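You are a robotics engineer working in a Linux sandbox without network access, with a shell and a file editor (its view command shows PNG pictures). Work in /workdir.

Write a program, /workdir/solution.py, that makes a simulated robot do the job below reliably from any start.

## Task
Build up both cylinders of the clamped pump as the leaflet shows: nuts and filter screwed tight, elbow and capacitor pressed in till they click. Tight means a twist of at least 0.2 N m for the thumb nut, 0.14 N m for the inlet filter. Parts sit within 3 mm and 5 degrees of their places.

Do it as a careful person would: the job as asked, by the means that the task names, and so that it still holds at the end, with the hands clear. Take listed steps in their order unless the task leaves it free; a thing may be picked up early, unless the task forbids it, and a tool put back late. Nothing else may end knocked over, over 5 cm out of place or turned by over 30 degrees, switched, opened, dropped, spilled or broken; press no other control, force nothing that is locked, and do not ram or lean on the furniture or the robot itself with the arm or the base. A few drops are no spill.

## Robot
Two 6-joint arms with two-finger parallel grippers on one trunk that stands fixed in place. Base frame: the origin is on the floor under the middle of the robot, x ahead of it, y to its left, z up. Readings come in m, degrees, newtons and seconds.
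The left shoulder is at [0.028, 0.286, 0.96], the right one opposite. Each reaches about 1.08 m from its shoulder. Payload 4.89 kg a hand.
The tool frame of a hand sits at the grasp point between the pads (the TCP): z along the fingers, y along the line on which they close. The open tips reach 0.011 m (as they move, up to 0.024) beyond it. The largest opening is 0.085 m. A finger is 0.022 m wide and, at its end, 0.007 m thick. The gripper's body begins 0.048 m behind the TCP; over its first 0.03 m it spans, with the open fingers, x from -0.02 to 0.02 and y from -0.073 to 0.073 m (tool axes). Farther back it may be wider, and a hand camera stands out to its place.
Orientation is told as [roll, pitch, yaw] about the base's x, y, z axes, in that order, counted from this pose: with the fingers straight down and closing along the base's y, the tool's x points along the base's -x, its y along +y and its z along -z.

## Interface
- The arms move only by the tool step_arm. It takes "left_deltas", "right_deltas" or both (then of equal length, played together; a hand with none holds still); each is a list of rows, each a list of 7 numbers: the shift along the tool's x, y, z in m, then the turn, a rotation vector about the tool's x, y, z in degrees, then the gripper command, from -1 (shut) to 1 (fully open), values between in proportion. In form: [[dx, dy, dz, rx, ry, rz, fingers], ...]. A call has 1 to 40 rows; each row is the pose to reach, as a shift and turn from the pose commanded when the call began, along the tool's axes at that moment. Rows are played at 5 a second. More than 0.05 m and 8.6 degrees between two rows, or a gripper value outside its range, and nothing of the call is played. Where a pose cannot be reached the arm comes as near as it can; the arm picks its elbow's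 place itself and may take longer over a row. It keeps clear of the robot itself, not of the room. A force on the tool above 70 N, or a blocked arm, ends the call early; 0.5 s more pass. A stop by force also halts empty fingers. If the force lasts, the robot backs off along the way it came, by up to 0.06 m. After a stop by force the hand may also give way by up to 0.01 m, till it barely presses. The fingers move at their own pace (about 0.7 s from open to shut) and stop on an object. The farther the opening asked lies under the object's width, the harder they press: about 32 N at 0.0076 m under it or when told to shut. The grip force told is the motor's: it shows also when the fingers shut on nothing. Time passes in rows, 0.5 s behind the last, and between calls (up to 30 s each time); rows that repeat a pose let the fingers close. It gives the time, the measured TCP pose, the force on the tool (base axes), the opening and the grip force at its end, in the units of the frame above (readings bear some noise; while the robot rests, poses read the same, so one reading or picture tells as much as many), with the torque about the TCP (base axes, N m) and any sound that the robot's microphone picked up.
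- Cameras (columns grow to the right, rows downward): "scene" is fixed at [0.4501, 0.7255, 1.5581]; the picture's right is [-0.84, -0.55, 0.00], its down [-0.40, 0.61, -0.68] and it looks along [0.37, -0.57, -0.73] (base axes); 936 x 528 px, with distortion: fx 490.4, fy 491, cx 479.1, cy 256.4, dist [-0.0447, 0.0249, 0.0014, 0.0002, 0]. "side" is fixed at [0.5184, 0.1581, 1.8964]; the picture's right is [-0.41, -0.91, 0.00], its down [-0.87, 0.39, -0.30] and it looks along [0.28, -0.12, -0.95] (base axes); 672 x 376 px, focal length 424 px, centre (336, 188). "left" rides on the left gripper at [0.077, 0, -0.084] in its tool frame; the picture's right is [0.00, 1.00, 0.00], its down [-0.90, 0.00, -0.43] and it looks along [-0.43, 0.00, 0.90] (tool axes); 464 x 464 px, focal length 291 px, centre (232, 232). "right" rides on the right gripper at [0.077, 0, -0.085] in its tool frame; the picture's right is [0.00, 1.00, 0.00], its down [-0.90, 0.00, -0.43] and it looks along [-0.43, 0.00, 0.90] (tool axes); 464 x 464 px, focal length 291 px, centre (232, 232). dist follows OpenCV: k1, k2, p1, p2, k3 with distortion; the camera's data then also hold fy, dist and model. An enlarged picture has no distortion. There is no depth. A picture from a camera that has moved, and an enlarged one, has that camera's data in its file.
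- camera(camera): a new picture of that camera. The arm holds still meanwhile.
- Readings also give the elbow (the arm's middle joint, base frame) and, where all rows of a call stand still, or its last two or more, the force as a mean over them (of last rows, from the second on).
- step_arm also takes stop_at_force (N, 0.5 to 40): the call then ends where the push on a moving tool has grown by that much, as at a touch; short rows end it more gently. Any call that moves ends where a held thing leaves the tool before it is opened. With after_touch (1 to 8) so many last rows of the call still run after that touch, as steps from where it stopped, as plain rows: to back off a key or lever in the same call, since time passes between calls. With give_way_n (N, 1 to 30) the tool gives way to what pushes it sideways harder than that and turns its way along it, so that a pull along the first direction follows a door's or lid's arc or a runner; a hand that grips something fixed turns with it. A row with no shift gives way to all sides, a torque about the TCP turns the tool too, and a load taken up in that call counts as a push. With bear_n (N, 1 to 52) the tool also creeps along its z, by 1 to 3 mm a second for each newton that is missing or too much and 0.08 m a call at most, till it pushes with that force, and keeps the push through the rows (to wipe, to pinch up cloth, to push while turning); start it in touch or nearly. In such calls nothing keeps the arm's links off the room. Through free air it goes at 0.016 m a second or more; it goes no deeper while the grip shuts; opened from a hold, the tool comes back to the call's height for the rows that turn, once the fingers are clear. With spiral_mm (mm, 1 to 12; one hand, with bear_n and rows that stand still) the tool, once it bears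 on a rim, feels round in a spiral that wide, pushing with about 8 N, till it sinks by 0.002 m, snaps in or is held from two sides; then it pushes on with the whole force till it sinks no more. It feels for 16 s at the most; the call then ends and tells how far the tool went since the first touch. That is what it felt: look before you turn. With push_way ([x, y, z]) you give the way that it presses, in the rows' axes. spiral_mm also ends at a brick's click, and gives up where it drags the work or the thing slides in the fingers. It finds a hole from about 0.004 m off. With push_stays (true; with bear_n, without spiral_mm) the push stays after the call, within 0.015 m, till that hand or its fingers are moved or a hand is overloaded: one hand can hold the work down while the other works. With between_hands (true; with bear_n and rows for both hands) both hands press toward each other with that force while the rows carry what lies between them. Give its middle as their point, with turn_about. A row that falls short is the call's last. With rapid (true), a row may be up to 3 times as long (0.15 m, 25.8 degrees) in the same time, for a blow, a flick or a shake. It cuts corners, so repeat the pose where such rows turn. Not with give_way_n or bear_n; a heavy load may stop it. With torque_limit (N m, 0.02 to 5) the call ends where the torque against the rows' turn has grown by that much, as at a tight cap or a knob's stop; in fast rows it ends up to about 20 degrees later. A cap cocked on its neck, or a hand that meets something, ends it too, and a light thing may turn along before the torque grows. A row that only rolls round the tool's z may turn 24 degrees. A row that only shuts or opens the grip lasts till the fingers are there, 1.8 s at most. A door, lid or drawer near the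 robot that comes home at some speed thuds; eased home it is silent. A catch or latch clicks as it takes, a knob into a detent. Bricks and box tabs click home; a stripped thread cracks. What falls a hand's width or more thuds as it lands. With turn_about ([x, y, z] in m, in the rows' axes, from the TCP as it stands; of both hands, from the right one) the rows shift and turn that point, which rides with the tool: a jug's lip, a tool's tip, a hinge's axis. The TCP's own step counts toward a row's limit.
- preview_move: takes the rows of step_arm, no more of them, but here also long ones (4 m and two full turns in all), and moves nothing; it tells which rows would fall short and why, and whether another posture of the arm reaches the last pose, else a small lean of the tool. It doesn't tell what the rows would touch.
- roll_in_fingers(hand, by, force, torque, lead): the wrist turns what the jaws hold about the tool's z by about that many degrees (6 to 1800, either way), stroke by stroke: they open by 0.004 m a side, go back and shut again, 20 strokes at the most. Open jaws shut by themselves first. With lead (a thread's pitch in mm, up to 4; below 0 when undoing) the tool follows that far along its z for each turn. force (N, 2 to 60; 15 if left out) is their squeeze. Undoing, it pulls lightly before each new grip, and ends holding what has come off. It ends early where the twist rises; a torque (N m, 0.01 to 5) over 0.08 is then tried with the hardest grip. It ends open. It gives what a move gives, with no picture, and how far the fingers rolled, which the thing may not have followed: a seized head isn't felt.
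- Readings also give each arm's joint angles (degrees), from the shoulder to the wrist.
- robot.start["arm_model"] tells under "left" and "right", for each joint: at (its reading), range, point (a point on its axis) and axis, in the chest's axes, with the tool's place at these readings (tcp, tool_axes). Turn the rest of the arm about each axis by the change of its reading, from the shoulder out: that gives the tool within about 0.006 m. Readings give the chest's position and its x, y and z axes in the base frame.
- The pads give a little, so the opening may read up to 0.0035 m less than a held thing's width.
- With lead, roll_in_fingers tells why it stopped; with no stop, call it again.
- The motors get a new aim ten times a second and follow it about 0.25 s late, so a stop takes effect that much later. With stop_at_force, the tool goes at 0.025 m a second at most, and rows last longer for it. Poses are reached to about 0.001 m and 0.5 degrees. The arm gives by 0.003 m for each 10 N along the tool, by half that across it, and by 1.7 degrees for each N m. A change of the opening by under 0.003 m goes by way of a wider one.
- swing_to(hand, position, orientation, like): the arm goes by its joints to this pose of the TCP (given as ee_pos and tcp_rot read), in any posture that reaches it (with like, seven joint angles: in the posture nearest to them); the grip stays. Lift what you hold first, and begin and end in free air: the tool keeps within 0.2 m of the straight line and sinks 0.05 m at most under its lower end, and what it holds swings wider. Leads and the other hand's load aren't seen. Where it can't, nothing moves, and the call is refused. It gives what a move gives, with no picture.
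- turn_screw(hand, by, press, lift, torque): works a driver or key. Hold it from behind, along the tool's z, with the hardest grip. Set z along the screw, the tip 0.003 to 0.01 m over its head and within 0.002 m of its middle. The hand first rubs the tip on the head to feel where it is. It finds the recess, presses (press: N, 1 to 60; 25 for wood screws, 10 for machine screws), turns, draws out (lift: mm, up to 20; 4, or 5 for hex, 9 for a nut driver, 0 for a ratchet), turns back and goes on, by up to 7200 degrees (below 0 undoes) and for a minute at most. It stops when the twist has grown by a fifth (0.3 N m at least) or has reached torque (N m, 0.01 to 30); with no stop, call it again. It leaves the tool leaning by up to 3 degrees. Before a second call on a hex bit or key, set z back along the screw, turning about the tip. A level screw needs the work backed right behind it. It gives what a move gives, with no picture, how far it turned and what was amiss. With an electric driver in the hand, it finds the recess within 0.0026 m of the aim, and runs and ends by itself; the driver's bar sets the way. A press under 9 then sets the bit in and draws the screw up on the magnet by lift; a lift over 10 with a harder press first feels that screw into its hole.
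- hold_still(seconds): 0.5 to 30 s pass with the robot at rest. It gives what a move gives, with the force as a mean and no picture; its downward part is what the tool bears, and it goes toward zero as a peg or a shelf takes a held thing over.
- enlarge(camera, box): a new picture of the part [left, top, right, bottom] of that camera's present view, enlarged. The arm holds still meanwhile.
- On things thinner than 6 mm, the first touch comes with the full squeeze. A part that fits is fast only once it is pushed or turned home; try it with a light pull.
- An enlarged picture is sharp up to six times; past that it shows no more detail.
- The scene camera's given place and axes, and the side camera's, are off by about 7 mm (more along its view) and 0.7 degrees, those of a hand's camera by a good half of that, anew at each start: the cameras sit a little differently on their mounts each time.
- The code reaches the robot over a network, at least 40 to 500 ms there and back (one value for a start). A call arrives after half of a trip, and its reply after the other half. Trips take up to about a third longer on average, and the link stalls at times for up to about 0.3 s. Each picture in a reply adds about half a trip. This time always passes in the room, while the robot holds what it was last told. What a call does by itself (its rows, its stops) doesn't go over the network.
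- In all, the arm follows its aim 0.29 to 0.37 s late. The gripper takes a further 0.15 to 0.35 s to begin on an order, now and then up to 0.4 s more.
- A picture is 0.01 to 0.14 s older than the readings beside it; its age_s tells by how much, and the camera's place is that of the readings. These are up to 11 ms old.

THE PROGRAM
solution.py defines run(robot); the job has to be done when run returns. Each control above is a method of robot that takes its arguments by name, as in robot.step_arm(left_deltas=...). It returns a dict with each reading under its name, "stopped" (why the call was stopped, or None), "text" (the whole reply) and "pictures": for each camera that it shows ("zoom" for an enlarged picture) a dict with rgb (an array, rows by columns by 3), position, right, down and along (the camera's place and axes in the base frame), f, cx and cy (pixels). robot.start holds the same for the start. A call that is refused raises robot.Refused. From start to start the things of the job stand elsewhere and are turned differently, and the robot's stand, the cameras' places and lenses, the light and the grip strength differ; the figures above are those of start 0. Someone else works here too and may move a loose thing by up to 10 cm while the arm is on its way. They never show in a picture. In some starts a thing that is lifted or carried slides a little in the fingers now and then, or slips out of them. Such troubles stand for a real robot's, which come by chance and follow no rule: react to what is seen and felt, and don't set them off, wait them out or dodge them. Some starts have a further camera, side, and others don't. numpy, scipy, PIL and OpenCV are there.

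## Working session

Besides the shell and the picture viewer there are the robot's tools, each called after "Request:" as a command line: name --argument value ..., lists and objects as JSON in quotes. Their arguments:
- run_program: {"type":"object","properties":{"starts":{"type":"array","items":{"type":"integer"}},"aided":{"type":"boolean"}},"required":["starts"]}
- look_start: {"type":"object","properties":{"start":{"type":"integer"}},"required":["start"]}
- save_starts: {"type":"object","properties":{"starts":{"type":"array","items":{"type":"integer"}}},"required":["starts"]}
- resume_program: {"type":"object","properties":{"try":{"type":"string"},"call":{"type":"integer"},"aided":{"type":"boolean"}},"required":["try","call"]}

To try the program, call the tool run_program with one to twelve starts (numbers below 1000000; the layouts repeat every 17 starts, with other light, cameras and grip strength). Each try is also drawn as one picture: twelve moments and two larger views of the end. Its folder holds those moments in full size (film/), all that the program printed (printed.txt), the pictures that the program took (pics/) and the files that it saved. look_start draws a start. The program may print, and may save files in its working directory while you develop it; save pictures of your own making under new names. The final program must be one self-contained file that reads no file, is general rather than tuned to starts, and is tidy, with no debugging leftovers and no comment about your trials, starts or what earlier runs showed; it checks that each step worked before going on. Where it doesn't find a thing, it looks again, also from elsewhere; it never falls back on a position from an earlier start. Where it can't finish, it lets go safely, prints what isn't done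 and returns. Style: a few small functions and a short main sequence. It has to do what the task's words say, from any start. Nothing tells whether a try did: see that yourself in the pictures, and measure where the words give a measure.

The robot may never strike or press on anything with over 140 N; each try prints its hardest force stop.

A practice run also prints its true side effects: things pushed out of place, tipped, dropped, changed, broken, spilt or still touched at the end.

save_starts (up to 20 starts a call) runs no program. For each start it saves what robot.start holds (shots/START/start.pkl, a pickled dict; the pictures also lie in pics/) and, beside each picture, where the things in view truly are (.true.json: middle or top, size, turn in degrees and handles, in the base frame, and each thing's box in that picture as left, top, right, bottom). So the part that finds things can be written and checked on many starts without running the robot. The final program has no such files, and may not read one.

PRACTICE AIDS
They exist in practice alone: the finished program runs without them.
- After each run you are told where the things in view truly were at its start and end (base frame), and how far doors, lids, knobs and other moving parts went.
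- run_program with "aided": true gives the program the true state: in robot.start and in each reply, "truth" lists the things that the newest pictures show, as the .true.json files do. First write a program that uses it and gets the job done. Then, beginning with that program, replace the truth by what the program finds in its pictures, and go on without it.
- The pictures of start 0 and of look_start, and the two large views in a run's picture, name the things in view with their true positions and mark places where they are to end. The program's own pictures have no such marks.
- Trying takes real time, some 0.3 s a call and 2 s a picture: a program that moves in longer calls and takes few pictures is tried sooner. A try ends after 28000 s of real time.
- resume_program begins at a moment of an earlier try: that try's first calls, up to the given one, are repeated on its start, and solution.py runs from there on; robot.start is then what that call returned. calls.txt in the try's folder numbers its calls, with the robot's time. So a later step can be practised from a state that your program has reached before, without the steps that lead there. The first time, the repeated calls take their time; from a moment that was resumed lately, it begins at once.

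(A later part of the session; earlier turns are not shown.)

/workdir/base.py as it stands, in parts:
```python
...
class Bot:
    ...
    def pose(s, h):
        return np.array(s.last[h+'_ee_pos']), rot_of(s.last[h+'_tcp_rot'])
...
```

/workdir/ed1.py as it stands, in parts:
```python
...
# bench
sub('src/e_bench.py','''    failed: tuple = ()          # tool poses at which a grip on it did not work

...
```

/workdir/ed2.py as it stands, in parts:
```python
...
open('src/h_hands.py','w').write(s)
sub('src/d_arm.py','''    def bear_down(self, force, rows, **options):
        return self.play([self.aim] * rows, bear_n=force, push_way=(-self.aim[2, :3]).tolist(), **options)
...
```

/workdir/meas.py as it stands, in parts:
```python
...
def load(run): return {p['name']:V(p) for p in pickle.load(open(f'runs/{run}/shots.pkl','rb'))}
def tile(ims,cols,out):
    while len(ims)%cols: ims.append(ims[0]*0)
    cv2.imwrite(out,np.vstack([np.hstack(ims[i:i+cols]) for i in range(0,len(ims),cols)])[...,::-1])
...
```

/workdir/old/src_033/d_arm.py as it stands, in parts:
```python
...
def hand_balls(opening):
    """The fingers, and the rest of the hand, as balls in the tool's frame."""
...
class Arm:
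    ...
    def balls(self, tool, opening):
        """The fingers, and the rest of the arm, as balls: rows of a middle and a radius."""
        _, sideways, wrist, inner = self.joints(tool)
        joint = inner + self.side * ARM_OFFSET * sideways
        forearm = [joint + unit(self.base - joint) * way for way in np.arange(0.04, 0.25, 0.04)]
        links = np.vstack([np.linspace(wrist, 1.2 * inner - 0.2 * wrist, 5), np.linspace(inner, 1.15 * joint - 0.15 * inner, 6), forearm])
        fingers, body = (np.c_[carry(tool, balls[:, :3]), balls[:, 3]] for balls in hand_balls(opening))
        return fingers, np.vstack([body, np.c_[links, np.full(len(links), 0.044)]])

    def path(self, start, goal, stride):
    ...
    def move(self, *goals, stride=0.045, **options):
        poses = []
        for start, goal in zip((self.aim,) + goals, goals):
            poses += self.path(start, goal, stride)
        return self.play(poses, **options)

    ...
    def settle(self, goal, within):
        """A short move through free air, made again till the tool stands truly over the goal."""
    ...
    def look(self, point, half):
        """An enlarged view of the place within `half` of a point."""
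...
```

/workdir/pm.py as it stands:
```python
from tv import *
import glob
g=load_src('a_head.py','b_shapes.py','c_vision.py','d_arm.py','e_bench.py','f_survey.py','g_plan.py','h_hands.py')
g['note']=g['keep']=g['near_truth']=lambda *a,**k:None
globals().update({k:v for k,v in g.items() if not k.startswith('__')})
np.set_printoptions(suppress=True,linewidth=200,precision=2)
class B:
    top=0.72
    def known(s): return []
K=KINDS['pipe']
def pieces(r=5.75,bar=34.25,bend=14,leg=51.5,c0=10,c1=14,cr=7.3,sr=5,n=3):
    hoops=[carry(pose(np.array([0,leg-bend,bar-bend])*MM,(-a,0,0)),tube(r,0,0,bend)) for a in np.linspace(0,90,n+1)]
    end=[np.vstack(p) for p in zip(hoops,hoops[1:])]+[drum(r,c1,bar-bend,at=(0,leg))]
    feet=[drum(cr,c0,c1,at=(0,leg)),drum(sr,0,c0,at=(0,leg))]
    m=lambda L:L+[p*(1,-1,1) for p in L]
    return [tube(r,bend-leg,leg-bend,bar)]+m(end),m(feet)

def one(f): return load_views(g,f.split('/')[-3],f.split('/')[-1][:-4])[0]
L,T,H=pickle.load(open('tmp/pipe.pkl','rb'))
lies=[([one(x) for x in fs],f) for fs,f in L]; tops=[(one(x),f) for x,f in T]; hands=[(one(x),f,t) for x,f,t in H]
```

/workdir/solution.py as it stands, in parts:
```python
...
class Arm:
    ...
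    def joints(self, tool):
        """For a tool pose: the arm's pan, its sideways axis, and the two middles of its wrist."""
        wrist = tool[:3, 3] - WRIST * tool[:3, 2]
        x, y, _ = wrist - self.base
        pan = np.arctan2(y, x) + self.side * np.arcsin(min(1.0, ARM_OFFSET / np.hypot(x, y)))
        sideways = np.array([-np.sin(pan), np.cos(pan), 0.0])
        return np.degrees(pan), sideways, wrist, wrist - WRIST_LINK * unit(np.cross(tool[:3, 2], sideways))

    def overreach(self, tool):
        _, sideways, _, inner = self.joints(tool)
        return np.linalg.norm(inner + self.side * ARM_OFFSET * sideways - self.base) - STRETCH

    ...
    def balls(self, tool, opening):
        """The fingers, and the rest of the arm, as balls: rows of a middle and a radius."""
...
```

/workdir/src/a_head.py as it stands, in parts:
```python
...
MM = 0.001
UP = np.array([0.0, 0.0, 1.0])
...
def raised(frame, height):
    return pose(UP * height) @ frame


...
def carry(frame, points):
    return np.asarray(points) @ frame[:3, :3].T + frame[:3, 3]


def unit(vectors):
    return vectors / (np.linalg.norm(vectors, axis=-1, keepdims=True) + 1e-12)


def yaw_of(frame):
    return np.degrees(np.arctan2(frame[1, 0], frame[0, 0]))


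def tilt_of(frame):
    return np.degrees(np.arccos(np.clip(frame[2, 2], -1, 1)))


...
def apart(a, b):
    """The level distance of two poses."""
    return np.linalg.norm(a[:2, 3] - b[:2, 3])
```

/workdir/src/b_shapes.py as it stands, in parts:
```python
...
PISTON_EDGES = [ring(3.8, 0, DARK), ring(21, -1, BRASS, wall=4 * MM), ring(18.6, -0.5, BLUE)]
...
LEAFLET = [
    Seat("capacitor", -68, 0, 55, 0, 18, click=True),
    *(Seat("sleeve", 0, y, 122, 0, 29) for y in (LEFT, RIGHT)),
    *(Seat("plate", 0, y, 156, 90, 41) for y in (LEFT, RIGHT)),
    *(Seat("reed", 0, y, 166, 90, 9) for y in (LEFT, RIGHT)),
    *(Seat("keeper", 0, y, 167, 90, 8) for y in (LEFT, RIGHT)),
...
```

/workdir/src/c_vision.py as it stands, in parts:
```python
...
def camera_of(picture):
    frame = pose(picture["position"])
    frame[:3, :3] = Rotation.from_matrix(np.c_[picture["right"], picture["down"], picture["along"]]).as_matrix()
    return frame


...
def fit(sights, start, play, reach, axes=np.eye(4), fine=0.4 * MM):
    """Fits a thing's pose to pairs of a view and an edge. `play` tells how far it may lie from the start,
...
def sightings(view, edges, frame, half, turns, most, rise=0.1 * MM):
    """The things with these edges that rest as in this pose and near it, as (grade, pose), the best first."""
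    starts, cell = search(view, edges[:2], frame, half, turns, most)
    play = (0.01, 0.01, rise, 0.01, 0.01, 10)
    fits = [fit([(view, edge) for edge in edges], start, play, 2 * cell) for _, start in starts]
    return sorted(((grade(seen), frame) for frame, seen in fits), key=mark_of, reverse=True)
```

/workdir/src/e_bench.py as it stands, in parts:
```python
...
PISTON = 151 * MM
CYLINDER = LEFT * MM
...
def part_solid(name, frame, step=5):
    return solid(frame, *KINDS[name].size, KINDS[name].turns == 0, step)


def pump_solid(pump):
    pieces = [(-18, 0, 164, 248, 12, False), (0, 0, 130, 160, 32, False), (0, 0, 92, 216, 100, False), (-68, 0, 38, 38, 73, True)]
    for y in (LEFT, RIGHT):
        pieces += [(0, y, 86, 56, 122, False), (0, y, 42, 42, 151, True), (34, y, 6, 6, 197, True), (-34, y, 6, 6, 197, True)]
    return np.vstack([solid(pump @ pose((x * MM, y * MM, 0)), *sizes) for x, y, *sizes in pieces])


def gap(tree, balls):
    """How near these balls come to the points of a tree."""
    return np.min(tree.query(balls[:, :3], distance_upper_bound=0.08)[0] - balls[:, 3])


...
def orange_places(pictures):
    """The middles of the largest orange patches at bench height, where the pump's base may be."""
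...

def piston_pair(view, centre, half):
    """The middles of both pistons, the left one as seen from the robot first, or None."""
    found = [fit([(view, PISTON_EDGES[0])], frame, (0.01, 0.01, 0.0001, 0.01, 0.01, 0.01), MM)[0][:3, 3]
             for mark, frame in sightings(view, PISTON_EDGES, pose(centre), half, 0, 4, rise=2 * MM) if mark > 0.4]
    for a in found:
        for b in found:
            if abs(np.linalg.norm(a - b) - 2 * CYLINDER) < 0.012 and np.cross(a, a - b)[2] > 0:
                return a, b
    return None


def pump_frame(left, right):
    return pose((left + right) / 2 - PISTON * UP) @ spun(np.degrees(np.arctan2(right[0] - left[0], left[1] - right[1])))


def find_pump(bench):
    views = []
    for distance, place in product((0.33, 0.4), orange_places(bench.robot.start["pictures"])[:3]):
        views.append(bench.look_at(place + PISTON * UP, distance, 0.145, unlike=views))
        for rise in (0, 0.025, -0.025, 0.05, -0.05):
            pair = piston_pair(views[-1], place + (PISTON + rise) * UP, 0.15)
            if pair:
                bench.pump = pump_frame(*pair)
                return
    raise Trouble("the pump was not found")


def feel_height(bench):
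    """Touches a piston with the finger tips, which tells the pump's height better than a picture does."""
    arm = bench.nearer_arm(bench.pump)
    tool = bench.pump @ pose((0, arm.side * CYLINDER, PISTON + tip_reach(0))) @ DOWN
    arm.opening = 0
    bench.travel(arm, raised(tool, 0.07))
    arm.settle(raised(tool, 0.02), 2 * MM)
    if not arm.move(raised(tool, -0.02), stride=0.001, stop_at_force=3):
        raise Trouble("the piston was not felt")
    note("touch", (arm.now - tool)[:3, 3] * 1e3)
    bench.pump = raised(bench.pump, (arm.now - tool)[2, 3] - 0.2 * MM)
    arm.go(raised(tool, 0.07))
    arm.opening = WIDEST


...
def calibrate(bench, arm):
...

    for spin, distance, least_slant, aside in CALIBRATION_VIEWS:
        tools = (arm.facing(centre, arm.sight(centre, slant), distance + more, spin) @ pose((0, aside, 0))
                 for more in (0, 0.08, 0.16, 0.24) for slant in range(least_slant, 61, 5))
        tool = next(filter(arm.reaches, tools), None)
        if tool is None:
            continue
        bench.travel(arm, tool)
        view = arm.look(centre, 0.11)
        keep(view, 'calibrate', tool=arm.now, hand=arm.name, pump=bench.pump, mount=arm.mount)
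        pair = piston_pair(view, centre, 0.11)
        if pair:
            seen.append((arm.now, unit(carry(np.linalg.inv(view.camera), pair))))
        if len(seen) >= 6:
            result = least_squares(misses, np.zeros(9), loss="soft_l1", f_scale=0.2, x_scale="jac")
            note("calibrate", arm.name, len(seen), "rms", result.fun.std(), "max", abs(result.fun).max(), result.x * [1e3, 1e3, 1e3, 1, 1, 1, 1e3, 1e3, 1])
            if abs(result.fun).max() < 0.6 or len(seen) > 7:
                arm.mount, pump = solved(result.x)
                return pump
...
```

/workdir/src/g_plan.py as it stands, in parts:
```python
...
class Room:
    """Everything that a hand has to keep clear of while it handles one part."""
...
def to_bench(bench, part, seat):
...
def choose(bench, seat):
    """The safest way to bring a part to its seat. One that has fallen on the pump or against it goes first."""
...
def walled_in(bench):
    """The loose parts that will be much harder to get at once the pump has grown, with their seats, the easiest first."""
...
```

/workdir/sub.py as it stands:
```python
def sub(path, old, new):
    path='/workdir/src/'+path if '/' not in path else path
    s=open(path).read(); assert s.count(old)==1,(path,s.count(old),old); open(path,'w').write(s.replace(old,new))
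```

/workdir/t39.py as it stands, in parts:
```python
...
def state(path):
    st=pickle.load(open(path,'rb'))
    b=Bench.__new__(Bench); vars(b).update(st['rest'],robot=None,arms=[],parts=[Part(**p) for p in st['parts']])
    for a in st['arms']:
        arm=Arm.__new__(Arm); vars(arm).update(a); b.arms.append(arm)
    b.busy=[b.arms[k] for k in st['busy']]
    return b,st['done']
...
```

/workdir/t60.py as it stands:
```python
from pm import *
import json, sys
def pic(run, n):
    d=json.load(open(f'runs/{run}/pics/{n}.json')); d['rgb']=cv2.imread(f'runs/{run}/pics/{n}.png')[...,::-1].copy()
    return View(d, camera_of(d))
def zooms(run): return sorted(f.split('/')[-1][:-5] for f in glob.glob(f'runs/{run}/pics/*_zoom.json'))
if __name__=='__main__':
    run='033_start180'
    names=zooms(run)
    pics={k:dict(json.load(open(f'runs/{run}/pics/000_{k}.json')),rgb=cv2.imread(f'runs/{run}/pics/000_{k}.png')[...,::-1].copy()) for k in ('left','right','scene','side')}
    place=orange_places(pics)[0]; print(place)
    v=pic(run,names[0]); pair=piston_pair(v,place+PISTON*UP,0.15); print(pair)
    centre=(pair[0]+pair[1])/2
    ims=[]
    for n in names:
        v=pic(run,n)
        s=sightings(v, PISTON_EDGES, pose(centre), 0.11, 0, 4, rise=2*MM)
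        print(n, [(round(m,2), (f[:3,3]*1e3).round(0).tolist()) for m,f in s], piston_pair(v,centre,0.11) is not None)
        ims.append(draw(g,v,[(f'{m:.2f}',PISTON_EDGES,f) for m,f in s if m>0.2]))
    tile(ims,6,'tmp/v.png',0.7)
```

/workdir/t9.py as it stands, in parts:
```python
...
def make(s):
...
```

```bash
cd /workdir && cat > t62.py <<'E'
from t60 import *
run=sys.argv[1]
for n in zooms(run):
    d=json.load(open(f'runs/{run}/pics/{n}.json')); c=camera_of(d)
    tool=c@np.linalg.inv(np.array([[0,-.9025,-.4307,.077],[1,0,0,0],[0,-.4307,.9025,-.085],[0,0,0,1]]))
    print(n[:-5], (tool[:3,3]*1e3).round().astype(int), int(180-tilt_of(tool)), end=' | ')
E
OMP_NUM_THREADS=1 python t62.py 033_start175; grep -v "step_arm$\|enlarge$" runs/033_start175/calls.txt | head -20; grep PLAN runs/032_start73/log.txt | cut -c1-150
```

```text
004 [ 715  -46 1103] 10 | 016 [ 792 -161 1013] 10 | 018 [ 767 -155 1033] 23 | 021 [ 736   17 1110] 4 | 023 [ 841 -219 1111] 4 | 026 [ 779  -62 1019] 10 | 028 [ 741  -66 1013] 10 | 033 [ 734 -130 1011] 13 | 035 [ 734 -111 1034] 23 | 038 [ 832   29 1107] 14 | 040 [ 681 -182 1106] 14 | 043 [ 809  -63 1020] 14 | 045 [ 795  -43 1013] 10 | 048 [ 763  -11 1058] 25 | 051 [ 814    5 1107] 14 | 053 [ 750  313 1099] 10 | 056 [ 746   62 1100] 10 | 059 [ 919  350 1100] 10 | 061 [ 871  109 1084] 19 | 067 [ 884 -227 1085] 15 | 069 [ 923 -486 1091] 10 | 073 [ 747 -528 1091] 11 | 075 [ 745 -224 1091] 11 | 078 [980 -74 839] 37 | 080 [981 -73 767] 37 | 087 [982 -73 794] 37 | 091 [ 792 -686  793] 37 | 098 [ 792 -686  838] 37 | 102 [626 108 861] 7 | 104 [628 108 816] 7 | 112 [628 106 814] 7 | 115 [ 720 -100  882] 7 | 129 [720 -99 915] 6 | 132 [ 690 -273  839] 0 | 134 [ 690 -272  784] 0 | 140 [ 689 -272  791] 0 | 142 [789 -35 961] 0 | 157 [790 -34 960] 0 |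 160 [735 338 850] 14 | 163 [735 333 786] 14 | 169 [734 334 805] 14 | 173 [ 786 -166  972] 14 | 187 [ 787 -165  972] 14 | 189 [640 -23 833] 0 | 191 [641 -23 759] 0 | 200 [640 -23 785] 0 | 202 [790 -36 955] 0 | 212 [790 -35 988] 0 | 216 [ 732 -562  832] 0 | 219 [ 733 -563  759] 0 | 225 [ 733 -564  793] 0 | 229 [ 790 -166  953] 0 | 243 [ 790 -165  988] 0 | 245 [ 874 -389  851] 0 | 247 [ 875 -387  776] 0 | 257 [ 876 -388  786] 0 | 260 [792 -34 947] 0 | 274 [ 790  -34 1001] 0 | 277 [854 201 852] 14 | 279 [855 200 777] 14 | 285 [856 198 787] 14 | 288 [ 786 -168  948] 14 | 297 [ 775 -157 1002] 14 | 300 [855 151 856] 0 | 302 [853 151 781] 0 | 308 [853 150 788] 0 | 310 [789 -36 947] 0 | 324 [ 789  -36 1000] 0 | 327 [ 874 -339  857] 0 | 329 [ 875 -339  782] 0 | 334 [ 875 -340  787] 0 | 337 [ 790 -165  951] 0 | 346 [ 790 -166 1002] 0 | 348 [ 874 -460  845] 0 | 350 [ 875 -459  772] 0 | 355 [ 876 -460  782] 0 | 359 [790 -33 946] 0 | 368 [791 -34 996] 0 | 371 [866 270 847] 14 | 373 [866 271 774] 14 | 379 [865 271 783] 14 | 382 [ 787 -166  949] 14 | 396 [ 777 -157  995] 14 | 398 [712  96 834] 0 | 400 [712  95 775] 0 | 406 [712  95 804] 0 | 408 [788 -35 955] 0 | 422 [ 791  -35 1002] 0 | 425 [ 697 -382  837] 0 | 428 [ 695 -382  776] 0 | 433 [ 695 -382  787] 0 | 437 [ 791 -166  956] 0 | 451 [ 790 -165 1001] 0 | 453 [ 602 -299  837] 0 | 455 [ 603 -298  766] 0 | 460 [ 602 -298  789] 0 | 464 [825 -35 958] 0 | 478 [ 825  -35 1025] 0 | 480 [ 803 -693  838] 0 | 482 [ 801 -691  766] 0 | 488 [ 800 -691  790] 0 | 492 [757 -33 959] 0 | 509 [ 757  -34 1030] 0 | 511 [ 667 -141  837] 0 | 513 [ 665 -143  766] 0 | 519 [ 666 -142  855] 0 | 521 [ 825 -165  958] 0 | 538 [ 824 -167 1028] 1 | 540 [882  14 837] 7 | 543 [892  20 766] 7 | 550 [889  19 844] 8 | 552 [869  -8 952] 6 | 556 [835  24 967] 11 | 559 [826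 102 873] 32 | 562 [ 836   24 1011] 11 | 564 [885  70 892] 15 | 567 [876  32 957] 23 | 572 [957  90 834] 59 | 574 [956  90 763] 59 | 579 [957  89 787] 59 | 583 [ 652 -459  823] 59 | 590 [ 652 -458  836] 59 | 594 [ 656 -470  837] 0 | 596 [ 657 -471  764] 0 | 601 [ 657 -470  791] 0 | 605 [ 757 -165  958] 0 | 621 [ 757 -166 1030] 0 | 624 [ 906 -134  846] 0 | 626 [ 909 -135  785] 0 | 632 [ 904 -136  908] 0 | 634 [ 791 -179  974] 0 | 646 [ 789 -179 1033] 0 | 650 [950  13 855] 52 | 653 [949  10 800] 52 | 658 [948  10 808] 52 | 662 [ 653 -460  809] 52 | 668 [ 653 -460  854] 52 | 672 [ 657 -470  855] 0 | 674 [ 657 -471  800] 0 | 679 [ 658 -471  808] 0 | 682 [791 -20 983] 0 | 693 [ 791  -21 1045] 0 | 696 [ 783 -422  861] 0 | 698 [ 783 -423  794] 0 | 705 [ 782 -422  815] 0 | 708 [ 790 -100 1019] 0 | 717 [ 790 -100 1043] 0 | 421 970.6 s roll_in_fingers
422 1033.4 s roll_in_fingers
423 1070.3 s roll_in_fingers
449 1191.6 s roll_in_fingers
450 1255.4 s roll_in_fingers
451 1303.3 s roll_in_fingers
475 1415.6 s roll_in_fingers
476 1478.5 s roll_in_fingers
477 1516.6 s roll_in_fingers
555 1770.0 s roll_in_fingers
556 1833.6 s roll_in_fingers
557 1880.3 s roll_in_fingers
626 2108.5 s roll_in_fingers
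627 2131.2 s roll_in_fingers
# PLAN nut right 9.3 STOP lean 37 38 [0.983, -0.064, 0.72] tilt 0 0 126.9
# PLAN sleeve right 0.6 seat lean 0 0 [0.689, -0.273, 0.72] tilt 0 0 179.2
# PLAN sleeve right 0.7 seat lean 0 0 [0.751, -0.291, 0.72] tilt 0 0 220.4
# PLAN sleeve left 3.3 seat lean 15 15 [0.738, 0.336, 0.72] tilt 0 0 101.6
# PLAN plate left 0.5 seat lean 0 0 [0.64, -0.022, 0.72] tilt 0 0 326.2
# PLAN plate right 0.8 seat lean 0 0 [0.733, -0.564, 0.72] tilt 0 0 277.2
# PLAN reed right 0.6 seat lean 8 8 [0.796, -0.053, 0.898] tilt 0 0 469.1
# PLAN reed right 6.5 seat lean 7 8 [0.796, -0.051, 0.886] tilt 0 0 499.9
# PLAN reed right 7.5 seat lean 8 8 [0.796, -0.052, 0.886] tilt 0 0 516.1
# PLAN reed right 19.0 GRAB lean 0 0 [0.796, -0.051, 0.886] tilt 0 0 533.7
# PLAN reed right 20.4 SHOVE lean 0 0 [0.796, -0.051, 0.886] tilt 0 0 551.6
# PLAN reed right 13.8 seat lean 15 15 [0.708, -0.029, 0.73] tilt 0 0 613.3
# PLAN reed right 17.2 seat lean 15 15 [0.708, -0.029, 0.73] tilt 0 0 629.0
# PLAN reed right 19.4 seat lean 30 30 [0.708, -0.029, 0.73] tilt 0 0 642.1
# PLAN reed left 22.3 SHOVE lean 22 22 [0.708, -0.029, 0.73] tilt 0 0 378.6
# PLAN reed right 2.1 seat lean 24 8 [0.688, -0.041, 0.729] tilt 29 0 663.4
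# PLAN reed right 1.2 seat lean 18 8 [0.685, -0.041, 0.729] tilt 24 0 765.4
# PLAN reed left 1.4 seat lean 15 15 [0.858, 0.2, 0.741] tilt 0 0 727.4
# PLAN keeper left 0.4 seat lean 8 8 [0.781, -0.053, 0.898] tilt 0 0 903.9
# PLAN keeper left 5.4 seat lean 0 0 [0.781, -0.053, 0.887] tilt 0 0 936.3
# PLAN gasket right 0.8 seat lean 0 0 [0.875, -0.46, 0.741] tilt 0 0 829.6
```

```bash
cd /workdir && cat > t63.py <<'E'
from t60 import *
run=sys.argv[1]
ims=[]
for n in sys.argv[4:]:
    v=pic(run,n+'_zoom'); im=cv2.resize(v.rgb,(464,464)); cv2.putText(im,n,(5,25),0,0.9,(255,255,0),2); ims.append(im)
tile(ims,int(sys.argv[2]),'tmp/v.png',float(sys.argv[3]))
E
OMP_NUM_THREADS=1 python t63.py 033_start175 4 0.7 061 540 543 550 552 564 572 574; sed -n 478,500p runs/033_start175/calls.txt | tr '\n' ';'
```

```text
478 1518.7 s step_arm;479 1520.2 s step_arm;480 1520.7 s enlarge;481 1526.0 s step_arm;482 1526.5 s enlarge;483 1529.5 s step_arm;484 1530.8 s step_arm;485 1531.3 s enlarge;486 1534.2 s step_arm;487 1535.5 s step_arm;488 1536.8 s step_arm;489 1538.2 s step_arm;490 1540.4 s step_arm;491 1541.9 s step_arm;492 1542.5 s enlarge;493 1545.7 s step_arm;494 1546.2 s enlarge;495 1551.9 s step_arm;496 1557.2 s step_arm;497 1558.5 s step_arm;498 1559.0 s enlarge;499 1564.6 s step_arm;500 1566.1 s step_arm;
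```

View /workdir/tmp/v.png

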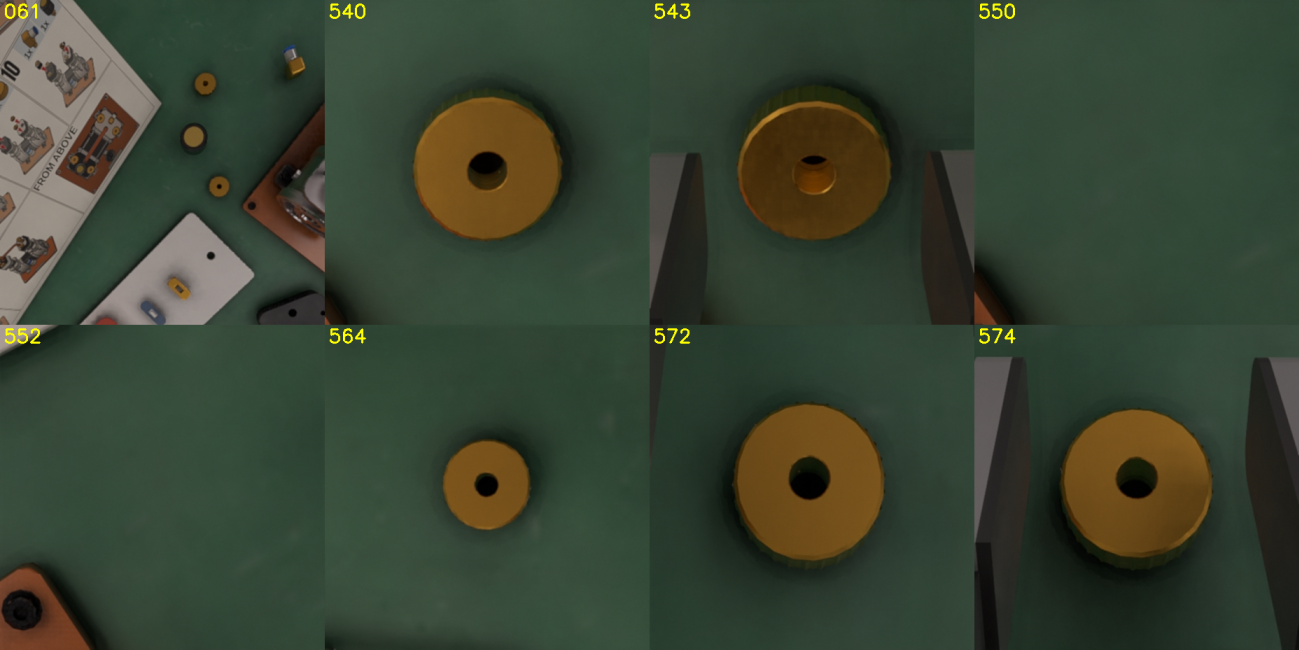

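```bash
cd /workdir && cat t39.py | head -40; cat > t64.py <<'E'
from t39 import *
import json
bench,done=state('runs/032_start73/state_99_52.pkl')
print(bench.pump[:3,3], yaw_of(bench.pump))
arm=bench.arms[1]
d=json.load(open('runs/033_start175/pics/543_zoom.json')); c=camera_of(d)
tool=c@np.linalg.inv(np.array([[0,-.9025,-.4307,.077],[1,0,0,0],[0,-.4307,.9025,-.085],[0,0,0,1]]))
print(tool)
built=[(seat.name,part_solid(seat.name, bench.pump @ seat.frame)) for seat in LEAFLET[:16]]+[('pump',pump_solid(bench.pump)),('scenery',bench.scenery)]
for dz in (0,-0.02,-0.023):
    t=raised(tool,dz); f,b=arm.balls(t,0.03)
    print(dz, t[:3,3], arm.joints(t), arm.overreach(t))
    for n,p in built:
        dd,ii=cKDTree(p).query(b[:,:3]); k=np.argmin(dd-b[:,3])
        if (dd-b[:,3])[k]<0.025: print('  ',n, round((dd-b[:,3])[k]*1e3,1), k-len(b), (b[k]*1e3).round(), (p[ii[k]]*1e3).round())
E
OMP_NUM_THREADS=1 python t64.py
```

```text
from pm import *
import time
def state(path):
    st=pickle.load(open(path,'rb'))
    b=Bench.__new__(Bench); vars(b).update(st['rest'],robot=None,arms=[],parts=[Part(**p) for p in st['parts']])
    for a in st['arms']:
        arm=Arm.__new__(Arm); vars(arm).update(a); b.arms.append(arm)
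    b.busy=[b.arms[k] for k in st['busy']]
    return b,st['done']
def show(pl,b):
    if not pl.part: return 'NONE'
    t=pl.start@pl.hold.tool; loc=lambda f:(carry(np.linalg.inv(b.pump),f[:3,3])*1e3).round()
    return '%s %s c%.1f lean %d->%d w%d from %s to %s tilt %d->%d tip %s'%('SHOVE' if not pl.hold.width else 'GRAB' if pl.hold.rough else 'STOP' if pl.stop else 'seat',pl.arm.name,pl.cost,180-tilt_of(t),180-tilt_of(pl.end@pl.hold.tool),pl.hold.width*1e3,loc(pl.start),loc(pl.end),tilt_of(pl.start),tilt_of(pl.end),loc(t@pose(UP*tip_reach(pl.hold.width))))
if __name__=='__main__':
    b,d=state(glob.glob('runs/027_start29/state_00_*')[0]); d=17
    t=time.time(); pl=choose(b,LEAFLET[d]); print(show(pl,b),time.time()-t)
    pl.part.frame=pl.end
    for _ in range(2):
        t=time.time(); pl=choose(b,LEAFLET[d]); print(show(pl,b),time.time()-t); pl.part.frame=pl.end
    b,d=state(glob.glob('runs/027_start22/state_04_*')[0])
    p=b.loose('plate')[0]; b.parts.remove(p)
    vs=[one('runs/027_start22/views/07%d_examine_plate.pkl'%k) for k in (1,2)]
    m,f=recognise(b,'plate',vs,[np.array([0.774,-0.225,z]) for z in (0.72,0.73)],0.086); print(m,f)
    pickle.dump(f,open('tmp/plate22.pkl','wb'))
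    p.frame=f; b.parts.append(p)
    t=time.time(); pl=choose(b,LEAFLET[d]); print(show(pl,b),time.time()-t)
[ 0.79 -0.1   0.72] 0.0243707819115318
[[ 0.5   0.87  0.07  0.89]
 [ 0.86 -0.5   0.11  0.02]
 [ 0.13  0.   -0.99  0.77]
 [ 0.    0.    0.    1.  ]]
0 [0.89 0.02 0.77] (np.float64(18.39654953908225), array([-0.32,  0.95,  0.  ]), array([ 0.88, -0.01,  1.01]), array([ 0.78, -0.04,  1.  ])) -0.000413508420775921
   plate 11.2 -24 [850. -29. 869.   7.] [833. -30. 876.]
   gasket 13.5 -43 [883.   5. 900.  39.] [833.  -7. 888.]
   inlet head 8.9 -42 [881.   1. 930.  42.] [833.  -7. 914.]
   nut 13.3 -42 [881.   1. 930.  42.] [834. -28. 922.]
   pump 11.5 -26 [851. -26. 843.   7.] [833. -26. 842.]
   scenery 11.5 -26 [851. -26. 843.   7.] [833. -26. 842.]
-0.02 [0.89 0.02 0.75] (np.float64(18.39654953908225), array([-0.32,  0.95,  0.  ]), array([ 0.88, -0.01,  0.99]), array([ 0.78, -0.04,  0.98])) -0.0010642559464485446
   plate 12.0 -42 [881.   1. 910.  42.] [833.  -7. 886.]
   gasket 11.1 -42 [881.   1. 910.  42.] [833.  -7. 888.]
   inlet head 6.4 -42 [881.   1. 910.  42.] [833.  -7. 910.]
   outlet head 16.8 -5 [ 747. -191.  975.   44.] [ 747. -189.  914.]
   nut 12.2 -41 [879.  -2. 940.  42.] [834. -28. 922.]
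   nut 8.4 -13 [762. -45. 974.  44.] [763. -45. 922.]
   nut 10.4 -8 [ 820. -156.  976.   44.] [ 820. -154.  922.]
   pump 8.6 -45 [852.  33. 814.  21.] [836.   8. 815.]
   scenery 8.6 -45 [852.  33. 814.  21.] [836.   8. 815.]
-0.023 [0.89 0.02 0.74] (np.float64(18.39654953908225), array([-0.32,  0.95,  0.  ]), array([ 0.88, -0.01,  0.98]), array([ 0.78, -0.04,  0.97])) -0.001119048833268299
   plate 10.7 -42 [881.   1. 907.  42.] [833.  -7. 886.]
   gasket 10.0 -42 [881.   1. 907.  42.] [833.  -7. 888.]
   inlet head 6.4 -42 [881.   1. 907.  42.] [833.  -7. 905.]
   outlet head 14.1 -5 [ 747. -191.  972.   44.] [ 747. -189.  914.]
   nut 11.3 -41 [879.  -2. 937.  42.] [834. -28. 922.]
   nut 5.4 -13 [762. -45. 971.  44.] [763. -45. 922.]
   nut 7.4 -8 [ 820. -156.  973.   44.] [ 820. -154.  922.]
   pump 8.5 -26 [851. -26. 820.   7.] [836. -27. 820.]
   scenery 8.5 -26 [851. -26. 820.   7.] [836. -27. 820.]
```

```bash
cd /workdir && cat t10.py; ls tmp/*.txt tmp/*.out 2>/dev/null | head; python - <<'E'
import pickle,glob,numpy as np
np.set_printoptions(suppress=True,precision=4)
s=pickle.load(open(glob.glob('shots/*/start.pkl')[0],'rb'))
m=s['arm_model']['right']
for k,v in m.items(): print(k,np.array(v))
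print(s['right_elbow'])
E
```

```text
from t9 import *
def seq(s):
    b=make(s); out=[]; t=time.time()
    def do(pl,tag=''):
        room=Room(b,pl.part); b.busy=[pl.arm]
        lean=180-tilt_of(pl.start@pl.hold.tool)
        pl.arm.aim=pl.start@pl.hold.tool; pl.arm.gap=pl.hold.width
        t1=time.time(); way=room.route(pl.arm,np.linalg.inv(pl.hold.tool),pl.end@pl.hold.tool,0.015); t1=time.time()-t1
        up=(way[0]-pl.arm.aim)[:3,3]*1e3; dn=(way[-1]-pl.end@pl.hold.tool)[:3,3]*1e3
        odd=False
        if pl.cost>2.5 or lean>25 or pl.stop or odd: out.append('%s%s%s %s c%.1f t%d w%d%s'%(tag,pl.part.name,'*' if pl.stop else '',pl.arm.name[0],pl.cost,round(lean),pl.hold.width*1e3,' up%s dn%s'%(up.round(),dn.round()) if odd else ''))
        pl.part.frame=pl.end; pl.part.fitted=not pl.stop
    for part,seat in walled_in(b): do(to_bench(b,part,seat),'EARLY ')
    for seat in LEAFLET:
        for _ in range(3):
            try: pl=choose(b,seat)
            except Trouble as e: out.append('!!'+str(e)); break
            do(pl)
            if not pl.stop: break
    return s,out,time.time()-t
if __name__=='__main__':
    from multiprocessing import Pool
    with Pool(2) as p:
        for s,o,t in p.imap(seq,[int(a) for a in sys.argv[1:]] or range(17)): print(s,'%ds'%t,'; '.join(o),flush=True)
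tmp/cpu.txt
tmp/o0.txt
tmp/o1.txt
at [-17.98   0.95   0.    92.76  93.7   90.   -17.97]
range [[-170.  170.]
 [ -95.  112.]
 [   0.    0.]
 [   2.  164.]
 [ -66.  273.]
 [-170.  170.]
 [-175.  175.]]
point [[ 0.06   -0.42    0.    ]
 [ 0.1026 -0.2887  0.    ]
 [ 0.1026 -0.2887  0.    ]
 [ 0.0688 -0.4155  0.4249]
 [ 0.4409 -0.5362  0.3996]
 [ 0.4801 -0.4154  0.3996]
 [ 0.5752 -0.4463  0.2996]]
axis [[ 0.      0.      1.    ]
 [ 0.3086  0.9512  0.    ]
 [ 0.      0.      0.    ]
 [ 0.3086  0.9512  0.    ]
 [-0.3086 -0.9512  0.    ]
 [-0.9512  0.3086  0.0001]
 [ 0.      0.0001 -1.    ]]
slides [False False False False False False False]
tcp [ 0.5752 -0.4463  0.1576]
tool_axes [[-1.      0.      0.    ]
 [ 0.      1.      0.0001]
 [ 0.      0.0001 -1.    ]]
[0.0712, -0.4154, 1.3865]
```

```bash
cd /workdir && PYTHONPATH=. python - <<'E'
from sub import sub
sub('src/d_arm.py','''        forearm = [joint + unit(self.base - joint) * way for way in np.arange(0.04, 0.25, 0.04)]
        links = np.vstack([np.linspace(wrist, 1.2 * inner - 0.2 * wrist, 5), np.linspace(inner, 1.15 * joint - 0.15 * inner, 6), forearm])
        fingers, body = (np.c_[carry(tool, balls[:, :3]), balls[:, 3]] for balls in hand_balls(opening))
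        return fingers, np.vstack([body, np.c_[links, np.full(len(links), 0.044)]])
''','''        links = np.vstack([np.linspace(wrist, 1.2 * inner - 0.2 * wrist, 5), np.linspace(inner, joint, 5)])
        forearm = [joint + unit(self.base - joint) * way for way in np.arange(0, 0.25, 0.04)] + [1.15 * joint - 0.15 * inner]
        fingers, body = (np.c_[carry(tool, balls[:, :3]), balls[:, 3]] for balls in hand_balls(opening))
        return fingers, np.vstack([body, np.c_[links, np.linspace(0.044, 0.06, len(links))], np.c_[forearm, [0.062] * len(forearm)]])
''')
sub('src/e_bench.py','''def piston_pair(view, centre, half):
    """The middles of both pistons, the left one as seen from the robot first, or None."""
    found = [fit([(view, PISTON_EDGES[0])], frame, (0.01, 0.01, 0.0001, 0.01, 0.01, 0.01), MM)[0][:3, 3]
             for mark, frame in sightings(view, PISTON_EDGES, pose(centre), half, 0, 4, rise=2 * MM) if mark > 0.4]
    for a in found:
        for b in found:
            if abs(np.linalg.norm(a - b) - 2 * CYLINDER) < 0.012 and np.cross(a, a - b)[2] > 0:
                return a, b
    return None
''','''def piston_pair(view, centre, half, doubt):
    """The middles of both pistons, the left one as seen from the robot first, or None. Their height may be off by `doubt`."""
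    best, pair = 0.4, None
    for rise in np.arange(-doubt, doubt + MM, 0.006):
        found = sightings(view, PISTON_EDGES, pose(centre + rise * UP), half, 0, 4, rise=2 * MM)
        for (mark, left), (other_mark, right) in product(found, found):
            in_order = np.cross(right[:3, 3], left[:3, 3])[2] > 0
            if min(mark, other_mark) > best and abs(apart(left, right) - 2 * CYLINDER) < 0.012 and in_order:
                best, pair = min(mark, other_mark), (left, right)
    return pair and [fit([(view, PISTON_EDGES[0])], frame, (0.01, 0.01, 0.0001, 0.01, 0.01, 0.01), MM)[0][:3, 3] for frame in pair]
''')
sub('src/e_bench.py','''        for rise in (0, 0.025, -0.025, 0.05, -0.05):
            pair = piston_pair(views[-1], place + (PISTON + rise) * UP, 0.15)
            if pair:
                bench.pump = pump_frame(*pair)
                return
''','''        pair = piston_pair(views[-1], place + PISTON * UP, 0.15, doubt=0.048)
        if pair:
            bench.pump = pump_frame(*pair)
            return
''')
sub('src/e_bench.py','''    arm.settle(raised(tool, 0.02), 2 * MM)
    if not arm.move(raised(tool, -0.02), stride=0.001, stop_at_force=3):''','''    arm.settle(raised(tool, 0.028), 2 * MM)
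    if not arm.move(raised(tool, -0.03), stride=0.001, stop_at_force=3):''')
sub('src/e_bench.py','''        view = arm.look(centre, 0.11)''','''        view = arm.look(centre, 0.115)''')
sub('src/e_bench.py','''piston_pair(view, centre, 0.11)''','''piston_pair(view, centre, 0.115, doubt=0.018)''')
E
cat > t65.py <<'E'
from t60 import *
import time
for run in sorted(glob.glob('runs/033_*')):
    run=run[5:]
    names=zooms(run)
    pics={k:dict(json.load(open(f'runs/{run}/pics/000_{k}.json')),rgb=cv2.imread(f'runs/{run}/pics/000_{k}.png')[...,::-1].copy()) for k in ('left','right','scene','side') if glob.glob(f'runs/{run}/pics/000_{k}.png')}
    place=orange_places(pics)[0]
    t=time.time(); v=pic(run,names[0]); pair=piston_pair(v,place+PISTON*UP,0.15,0.048); t=time.time()-t
    centre=(pair[0]+pair[1])/2; print(run,(centre*1e3).round(), round(np.linalg.norm(pair[0]-pair[1])*1e3,1), round(t,1), end=': ')
    centre[2]=0.871
    for n in names[1:17 if '180' in run else 13]:
        p=piston_pair(pic(run,n),centre,0.115,0.018)
        print('-' if p is None else '%d/%d'%(np.linalg.norm(p[0]-p[1])*1e3,(p[0]+p[1])[2]*500),end=' ')
    print()
E
OMP_NUM_THREADS=1 python t65.py
```

```text
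033_start170 [789.  -0. 861.] 132.1 0.7: 131/874 130/874 131/874 131/873 131/874 131/873 131/863 131/863 130/865 131/862 131/862 130/864 
033_start171 [737. 298. 874.] 132.0 0.7: 130/877 130/874 130/877 130/877 130/877 131/875 131/868 129/871 129/870 133/868 131/868 130/871 
033_start172 [ 787. -251.  874.] 132.6 0.7: 130/878 130/879 131/874 131/877 131/877 132/876 130/866 130/867 130/866 130/866 131/864 131/864 
033_start173 [789. -46. 861.] 131.6 0.7: 130/867 130/869 129/869 130/867 130/867 130/867 131/862 131/864 131/862 130/866 131/862 131/862 
033_start174 [794. -46. 868.] 132.3 0.7: 131/880 130/879 131/879 131/879 130/880 130/882 131/870 131/870 130/873 131/869 131/873 130/871 
033_start175 [ 787. -104.  881.] 130.1 0.7: 129/872 131/868 131/868 131/867 131/869 130/872 130/879 132/876 131/877 129/879 131/876 131/878 
033_start176 [663. 456. 861.] 132.0 0.7: 130/864 131/864 131/861 131/862 131/862 131/862 131/869 131/868 130/872 130/871 129/875 130/874 
033_start177 [791. 155. 875.] 130.0 0.7: 132/870 129/873 130/871 132/869 131/869 131/872 131/874 131/871 130/871 131/870 131/871 131/874 
033_start178 [ 733. -101.  867.] 131.9 0.7: 131/867 129/873 130/868 130/870 131/868 131/868 131/868 131/868 132/862 131/868 131/866 131/867 
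033_start179 [ 693. -349.  865.] 131.0 0.6: 132/862 129/868 131/861 131/861 130/865 131/863 130/873 130/873 130/875 - 130/874 130/872 
033_start180 [785. -51. 883.] 131.0 0.6: 131/874 130/876 130/876 131/873 130/875 131/874 131/882 131/881 132/879 131/881 131/881 131/882 130/880 131/879 131/881 131/882 
033_start181 [ 737. -103.  873.] 129.5 0.7: 132/876 131/874 130/879 131/875 130/878 130/879 130/868 131/868 130/869 131/868 131/868 130/869 
```

```bash
cd /workdir && cat t9.py | head -40; time OMP_NUM_THREADS=1 timeout 570 python t10.py
```

```text
from tv import *
import os
g=load_src('a_head.py','b_shapes.py','c_vision.py','d_arm.py','e_bench.py','f_survey.py','g_plan.py')
g['note']=g['keep']=g['near_truth']=lambda *a,**k:None
globals().update({k:v for k,v in g.items() if not k.startswith('__')})
cv2.setNumThreads(1)
class R: pass
def make(s):
    r=R(); r.start=pickle.load(open(f'shots/{s}/start.pkl','rb'))
    b=Bench(r); vs=load_views(g,RUNS[s],'survey'); b.pump=vs[0].info['pump']; b.scenery=pump_solid(b.pump)
    f=f'tmp/parts{s}.pkl'
    if os.path.exists(f): b.parts=[Part(*p) for p in pickle.load(open(f,'rb'))]
    else:
        for v in vs:
            b.look_at=lambda *a,**k:v
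            take_stock(b,v.info['centre'])
        del b.look_at
        pickle.dump([(p.name,p.frame,p.grade) for p in b.parts],open(f,'wb'))
    chart(b,vs)
    return b
def one(s):
    b=make(s)
    weak=[(p.name,round(p.grade,2)) for p in b.known() if p.grade<0.8]
    extra=[(p.name,round(p.grade,2)) for p in b.parts if p not in b.known() and p.grade>0.6]
    return s,len(b.known()),weak,extra
if __name__=='__main__':
    from multiprocessing import Pool
    with Pool(2) as p:
        for s,n,w,e in p.imap(one,range(17)): print(s,n,w,'extra',e,flush=True)
0 15s sleeve r c5.1 t0 w50; pipe r c5.3 t30 w11
1 12s 
2 13s reed r c2.5 t15 w14
3 12s sleeve r c2.7 t15 w50; filter* l c5.6 t7 w32; pipe r c3.8 t25 w11
4 12s nut* r c5.0 t15 w25; filter* l c5.5 t15 w32; pipe r c4.1 t20 w11
5 17s EARLY nut* r c10.2 t45 w25; sleeve l c3.3 t15 w50; nut r c2.6 t0 w25; nut* l c18.0 t53 w25; filter* l c14.8 t53 w32
6 15s nut l c4.1 t0 w25
7 16s inlet head l c4.0 t0 w56; pipe r c3.0 t30 w11
8 12s 
9 15s nut* r c9.2 t8 w25
10 17s nut* l c7.1 t30 w25; elbow r c5.8 t23 w16; filter* r c7.0 t30 w32; pipe r c5.8 t39 w11
11 13s pipe r c4.3 t21 w11
12 16s EARLY nut* r c8.8 t37 w25; elbow l c12.0 t52 w28; filter* r c7.2 t30 w32; pipe r c4.3 t31 w11
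13 14s nut* r c5.3 t15 w25
14 16s EARLY elbow* r c10.1 t45 w16; sleeve r c2.8 t15 w50; reed l c4.5 t30 w14; gasket l c3.1 t30 w56; nut r c5.0 t0 w25; pipe r c5.7 t33 w11
15 16s EARLY nut* r c9.3 t7 w25; reed l c4.5 t30 w14; gasket l c3.1 t30 w56; nut r c2.7 t0 w25; nut* l c5.2 t15 w25; filter r c4.6 t0 w32; pipe r c4.0 t20 w11
16 20s EARLY nut* r c8.9 t15 w25; sleeve* r c6.8 t30 w50; reed l c4.6 t30 w14; gasket r c2.8 t30 w56; nut* r c4.3 t8 w25; filter r c4.6 t0 w32
real	2m21.730s
user	4m10.335s
sys	0m11.145s
```

```bash
cd /workdir && cat > t66.py <<'E'
from t9 import *
def gaps(b,pl):
    room=Room(b,pl.part); out=[]
    for f in (pl.start,pl.end):
        fi,bo=pl.arm.balls(f@pl.hold.tool,pl.hold.opening)
        out.append((gap(room.things,bo[:-18]),gap(room.things,bo[-18:-8]),gap(room.things,bo[-8:])))
    return np.min(out,axis=0)*1e3
def seq(s):
    b=make(s); out=[]; t=time.time()
    def do(pl,tag=''):
        b.busy=[pl.arm]
        lean=180-tilt_of(pl.start@pl.hold.tool); gp=gaps(b,pl)
        if pl.cost>6 or lean>40 or pl.stop or gp.min()<9: out.append('%s%s%s %s c%.1f t%d g%s'%(tag,pl.part.name,'*' if pl.stop else '',pl.arm.name[0],pl.cost,round(lean),'/'.join('%d'%min(x,99) for x in gp)))
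        pl.part.frame=pl.end; pl.part.fitted=not pl.stop
    for part,seat in walled_in(b): do(to_bench(b,part,seat),'EARLY ')
    for seat in LEAFLET:
        for _ in range(3):
            try: pl=choose(b,seat)
            except Trouble as e: out.append('!!'+str(e)); break
            do(pl)
            if not pl.stop: break
    return s,out,time.time()-t
if __name__=='__main__':
    from multiprocessing import Pool
    with Pool(2) as p:
        for s,o,t in p.imap(seq,[int(a) for a in sys.argv[1:]] or range(17)): print(s,'%ds'%t,'; '.join(o),flush=True)
E
time OMP_NUM_THREADS=1 timeout 570 python t66.py
```

```text
0 10s sleeve r c5.1 t0 g6/24/99
1 7s 
2 6s 
3 6s filter* l c5.6 t7 g14/99/99
4 7s nut* r c5.0 t15 g17/99/99; filter* l c5.5 t15 g17/99/99
5 10s EARLY nut* r c10.2 t45 g20/16/99; nut* l c18.0 t53 g19/99/3; filter* l c14.8 t53 g7/99/99
6 6s nut l c4.1 t0 g6/26/99
7 8s 
8 5s 
9 7s nut* r c9.2 t8 g10/99/99
10 8s nut* l c7.1 t30 g23/31/99; elbow r c5.8 t23 g6/24/99; filter* r c7.0 t30 g47/18/99
11 4s 
12 6s EARLY nut* r c8.8 t37 g18/14/99; elbow l c12.0 t52 g18/99/99; filter* r c7.2 t30 g99/99/99
13 4s nut* r c5.3 t15 g27/99/99
14 7s EARLY elbow* r c10.1 t45 g21/22/99; nut r c5.0 t0 g11/7/5
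15 8s EARLY nut* r c9.3 t7 g5/99/99; nut* l c5.2 t15 g21/99/99; filter r c4.6 t0 g5/17/10
16 10s EARLY nut* r c8.9 t15 g9/99/99; sleeve* r c6.8 t30 g39/99/99; nut* r c4.3 t8 g99/99/99; filter r c4.6 t0 g19/99/5
real	1m12.079s
user	2m11.737s
sys	0m0.654s
```

```bash
cd /workdir && cat > solution.py <<'E'
def run(robot):
    print(robot.start["text"])
E
```

```text
(no output)
```

Request:
resume_program --try "033_start175" --call 487

```text
start 175: the program ran to its end; ended at 1536 s after 0 calls; force stops 0; side effects: top nut01 is still touched; picture: runs/034_start175/film.png
truly, at the start (base frame, m): short sleeve middle [0.738, 0.336, 0.737], turned -67.0 degrees; ported valve plate middle [0.64, -0.022, 0.73], turned 174.0 degrees; valve reed middle [0.859, 0.201, 0.742], turned -97.0 degrees; reed keeper middle [0.854, 0.153, 0.744], turned -97.0 degrees; head gasket middle [0.868, 0.272, 0.742], turned -97.0 degrees; inlet head middle [0.711, 0.096, 0.733], turned -29.0 degrees; short sleeve middle [0.69, -0.272, 0.737], turned 31.0 degrees; ported valve plate middle [0.733, -0.563, 0.73], turned -79.0 degrees; valve reed middle [0.875, -0.388, 0.742], turned -90.0 degrees; reed keeper middle [0.875, -0.34, 0.744], turned -90.0 degrees; head gasket middle [0.875, -0.46, 0.742], turned -90.0 degrees; outlet head middle [0.695, -0.382, 0.733], turned -7.0 degrees; cross pipe middle [0.783, -0.423, 0.74], turned 82.0 degrees; thumb nut middle [0.893, 0.022, 0.726], turned -169.0 degrees; thumb nut middle [0.666, -0.143, 0.726], turned -177.0 degrees; thumb nut middle [0.983, -0.064, 0.726], turned 126.0 degrees
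truly, at the end (base frame, m): short sleeve middle [0.79, -0.165, 0.859], turned -81.0 degrees; ported valve plate middle [0.79, -0.034, 0.886], turned -90.0 degrees; valve reed middle [0.79, -0.166, 0.887], turned -90.0 degrees; reed keeper middle [0.789, -0.034, 0.891], turned -90.0 degrees; head gasket middle [0.79, -0.165, 0.887], turned -90.0 degrees; inlet head middle [0.791, -0.034, 0.901], turned -90.0 degrees; short sleeve middle [0.791, -0.034, 0.859], turned 46.0 degrees; ported valve plate middle [0.79, -0.165, 0.886], turned -90.0 degrees; valve reed middle [0.789, -0.034, 0.887], turned -90.0 degrees; reed keeper middle [0.791, -0.166, 0.891], turned -90.0 degrees; head gasket middle [0.79, -0.034, 0.887], turned -90.0 degrees; outlet head middle [0.791, -0.165, 0.901], turned -90.0 degrees; cross pipe middle [0.783, -0.423, 0.74], turned 82.0 degrees; thumb nut middle [0.893, 0.022, 0.726], turned -169.0 degrees; thumb nut middle [0.824, -0.166, 0.916], turned 140.0 degrees; thumb nut middle [0.756, -0.034, 0.916], turned 45.0 degrees
clock: 1535.5
left_ee_pos: [0.4799, 0.6198, 1.1002]
left_tcp_rot: [0.1, -0.2, 0.1]
left_wrist_force: [-0.7, 0.2, 0.4]
left_torque: [0.02, 0.01, -0.01]
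left_finger_gap: 0.0648
left_grasp_force: 0.1
left_joint angles: [-42.1, -6.1, 0.0, 102.1, 96.2, 90.0, -42.0]
left_elbow: [0.0297, 0.3832, 1.384]
right_ee_pos: [0.8924, 0.0212, 0.7535]
right_tcp_rot: [0.2, 8.1, -120.5]
right_wrist_force: [0.4, 0.0, -0.9]
right_torque: [-0.02, -0.02, -0.01]
right_finger_gap: 0.0327
right_grasp_force: 0.0
right_joint angles: [18.4, 78.6, 0.0, 20.5, 105.4, 84.8, 139.1]
right_elbow: [0.4508, -0.2818, 1.0462]
right joints allow a turn about the tool's z of: [30.0, -310.0]
the right forearm leant on something, up to 35 N
chest position: [-0.0001, 0.0004, 0.96]
chest axes: [[1.0, 0.0, 0.0004], [0.0, 1.0, -0.0004], [-0.0004, 0.0004, 1.0]]
hardest press of base, trunk or arm so far: 34 N
```

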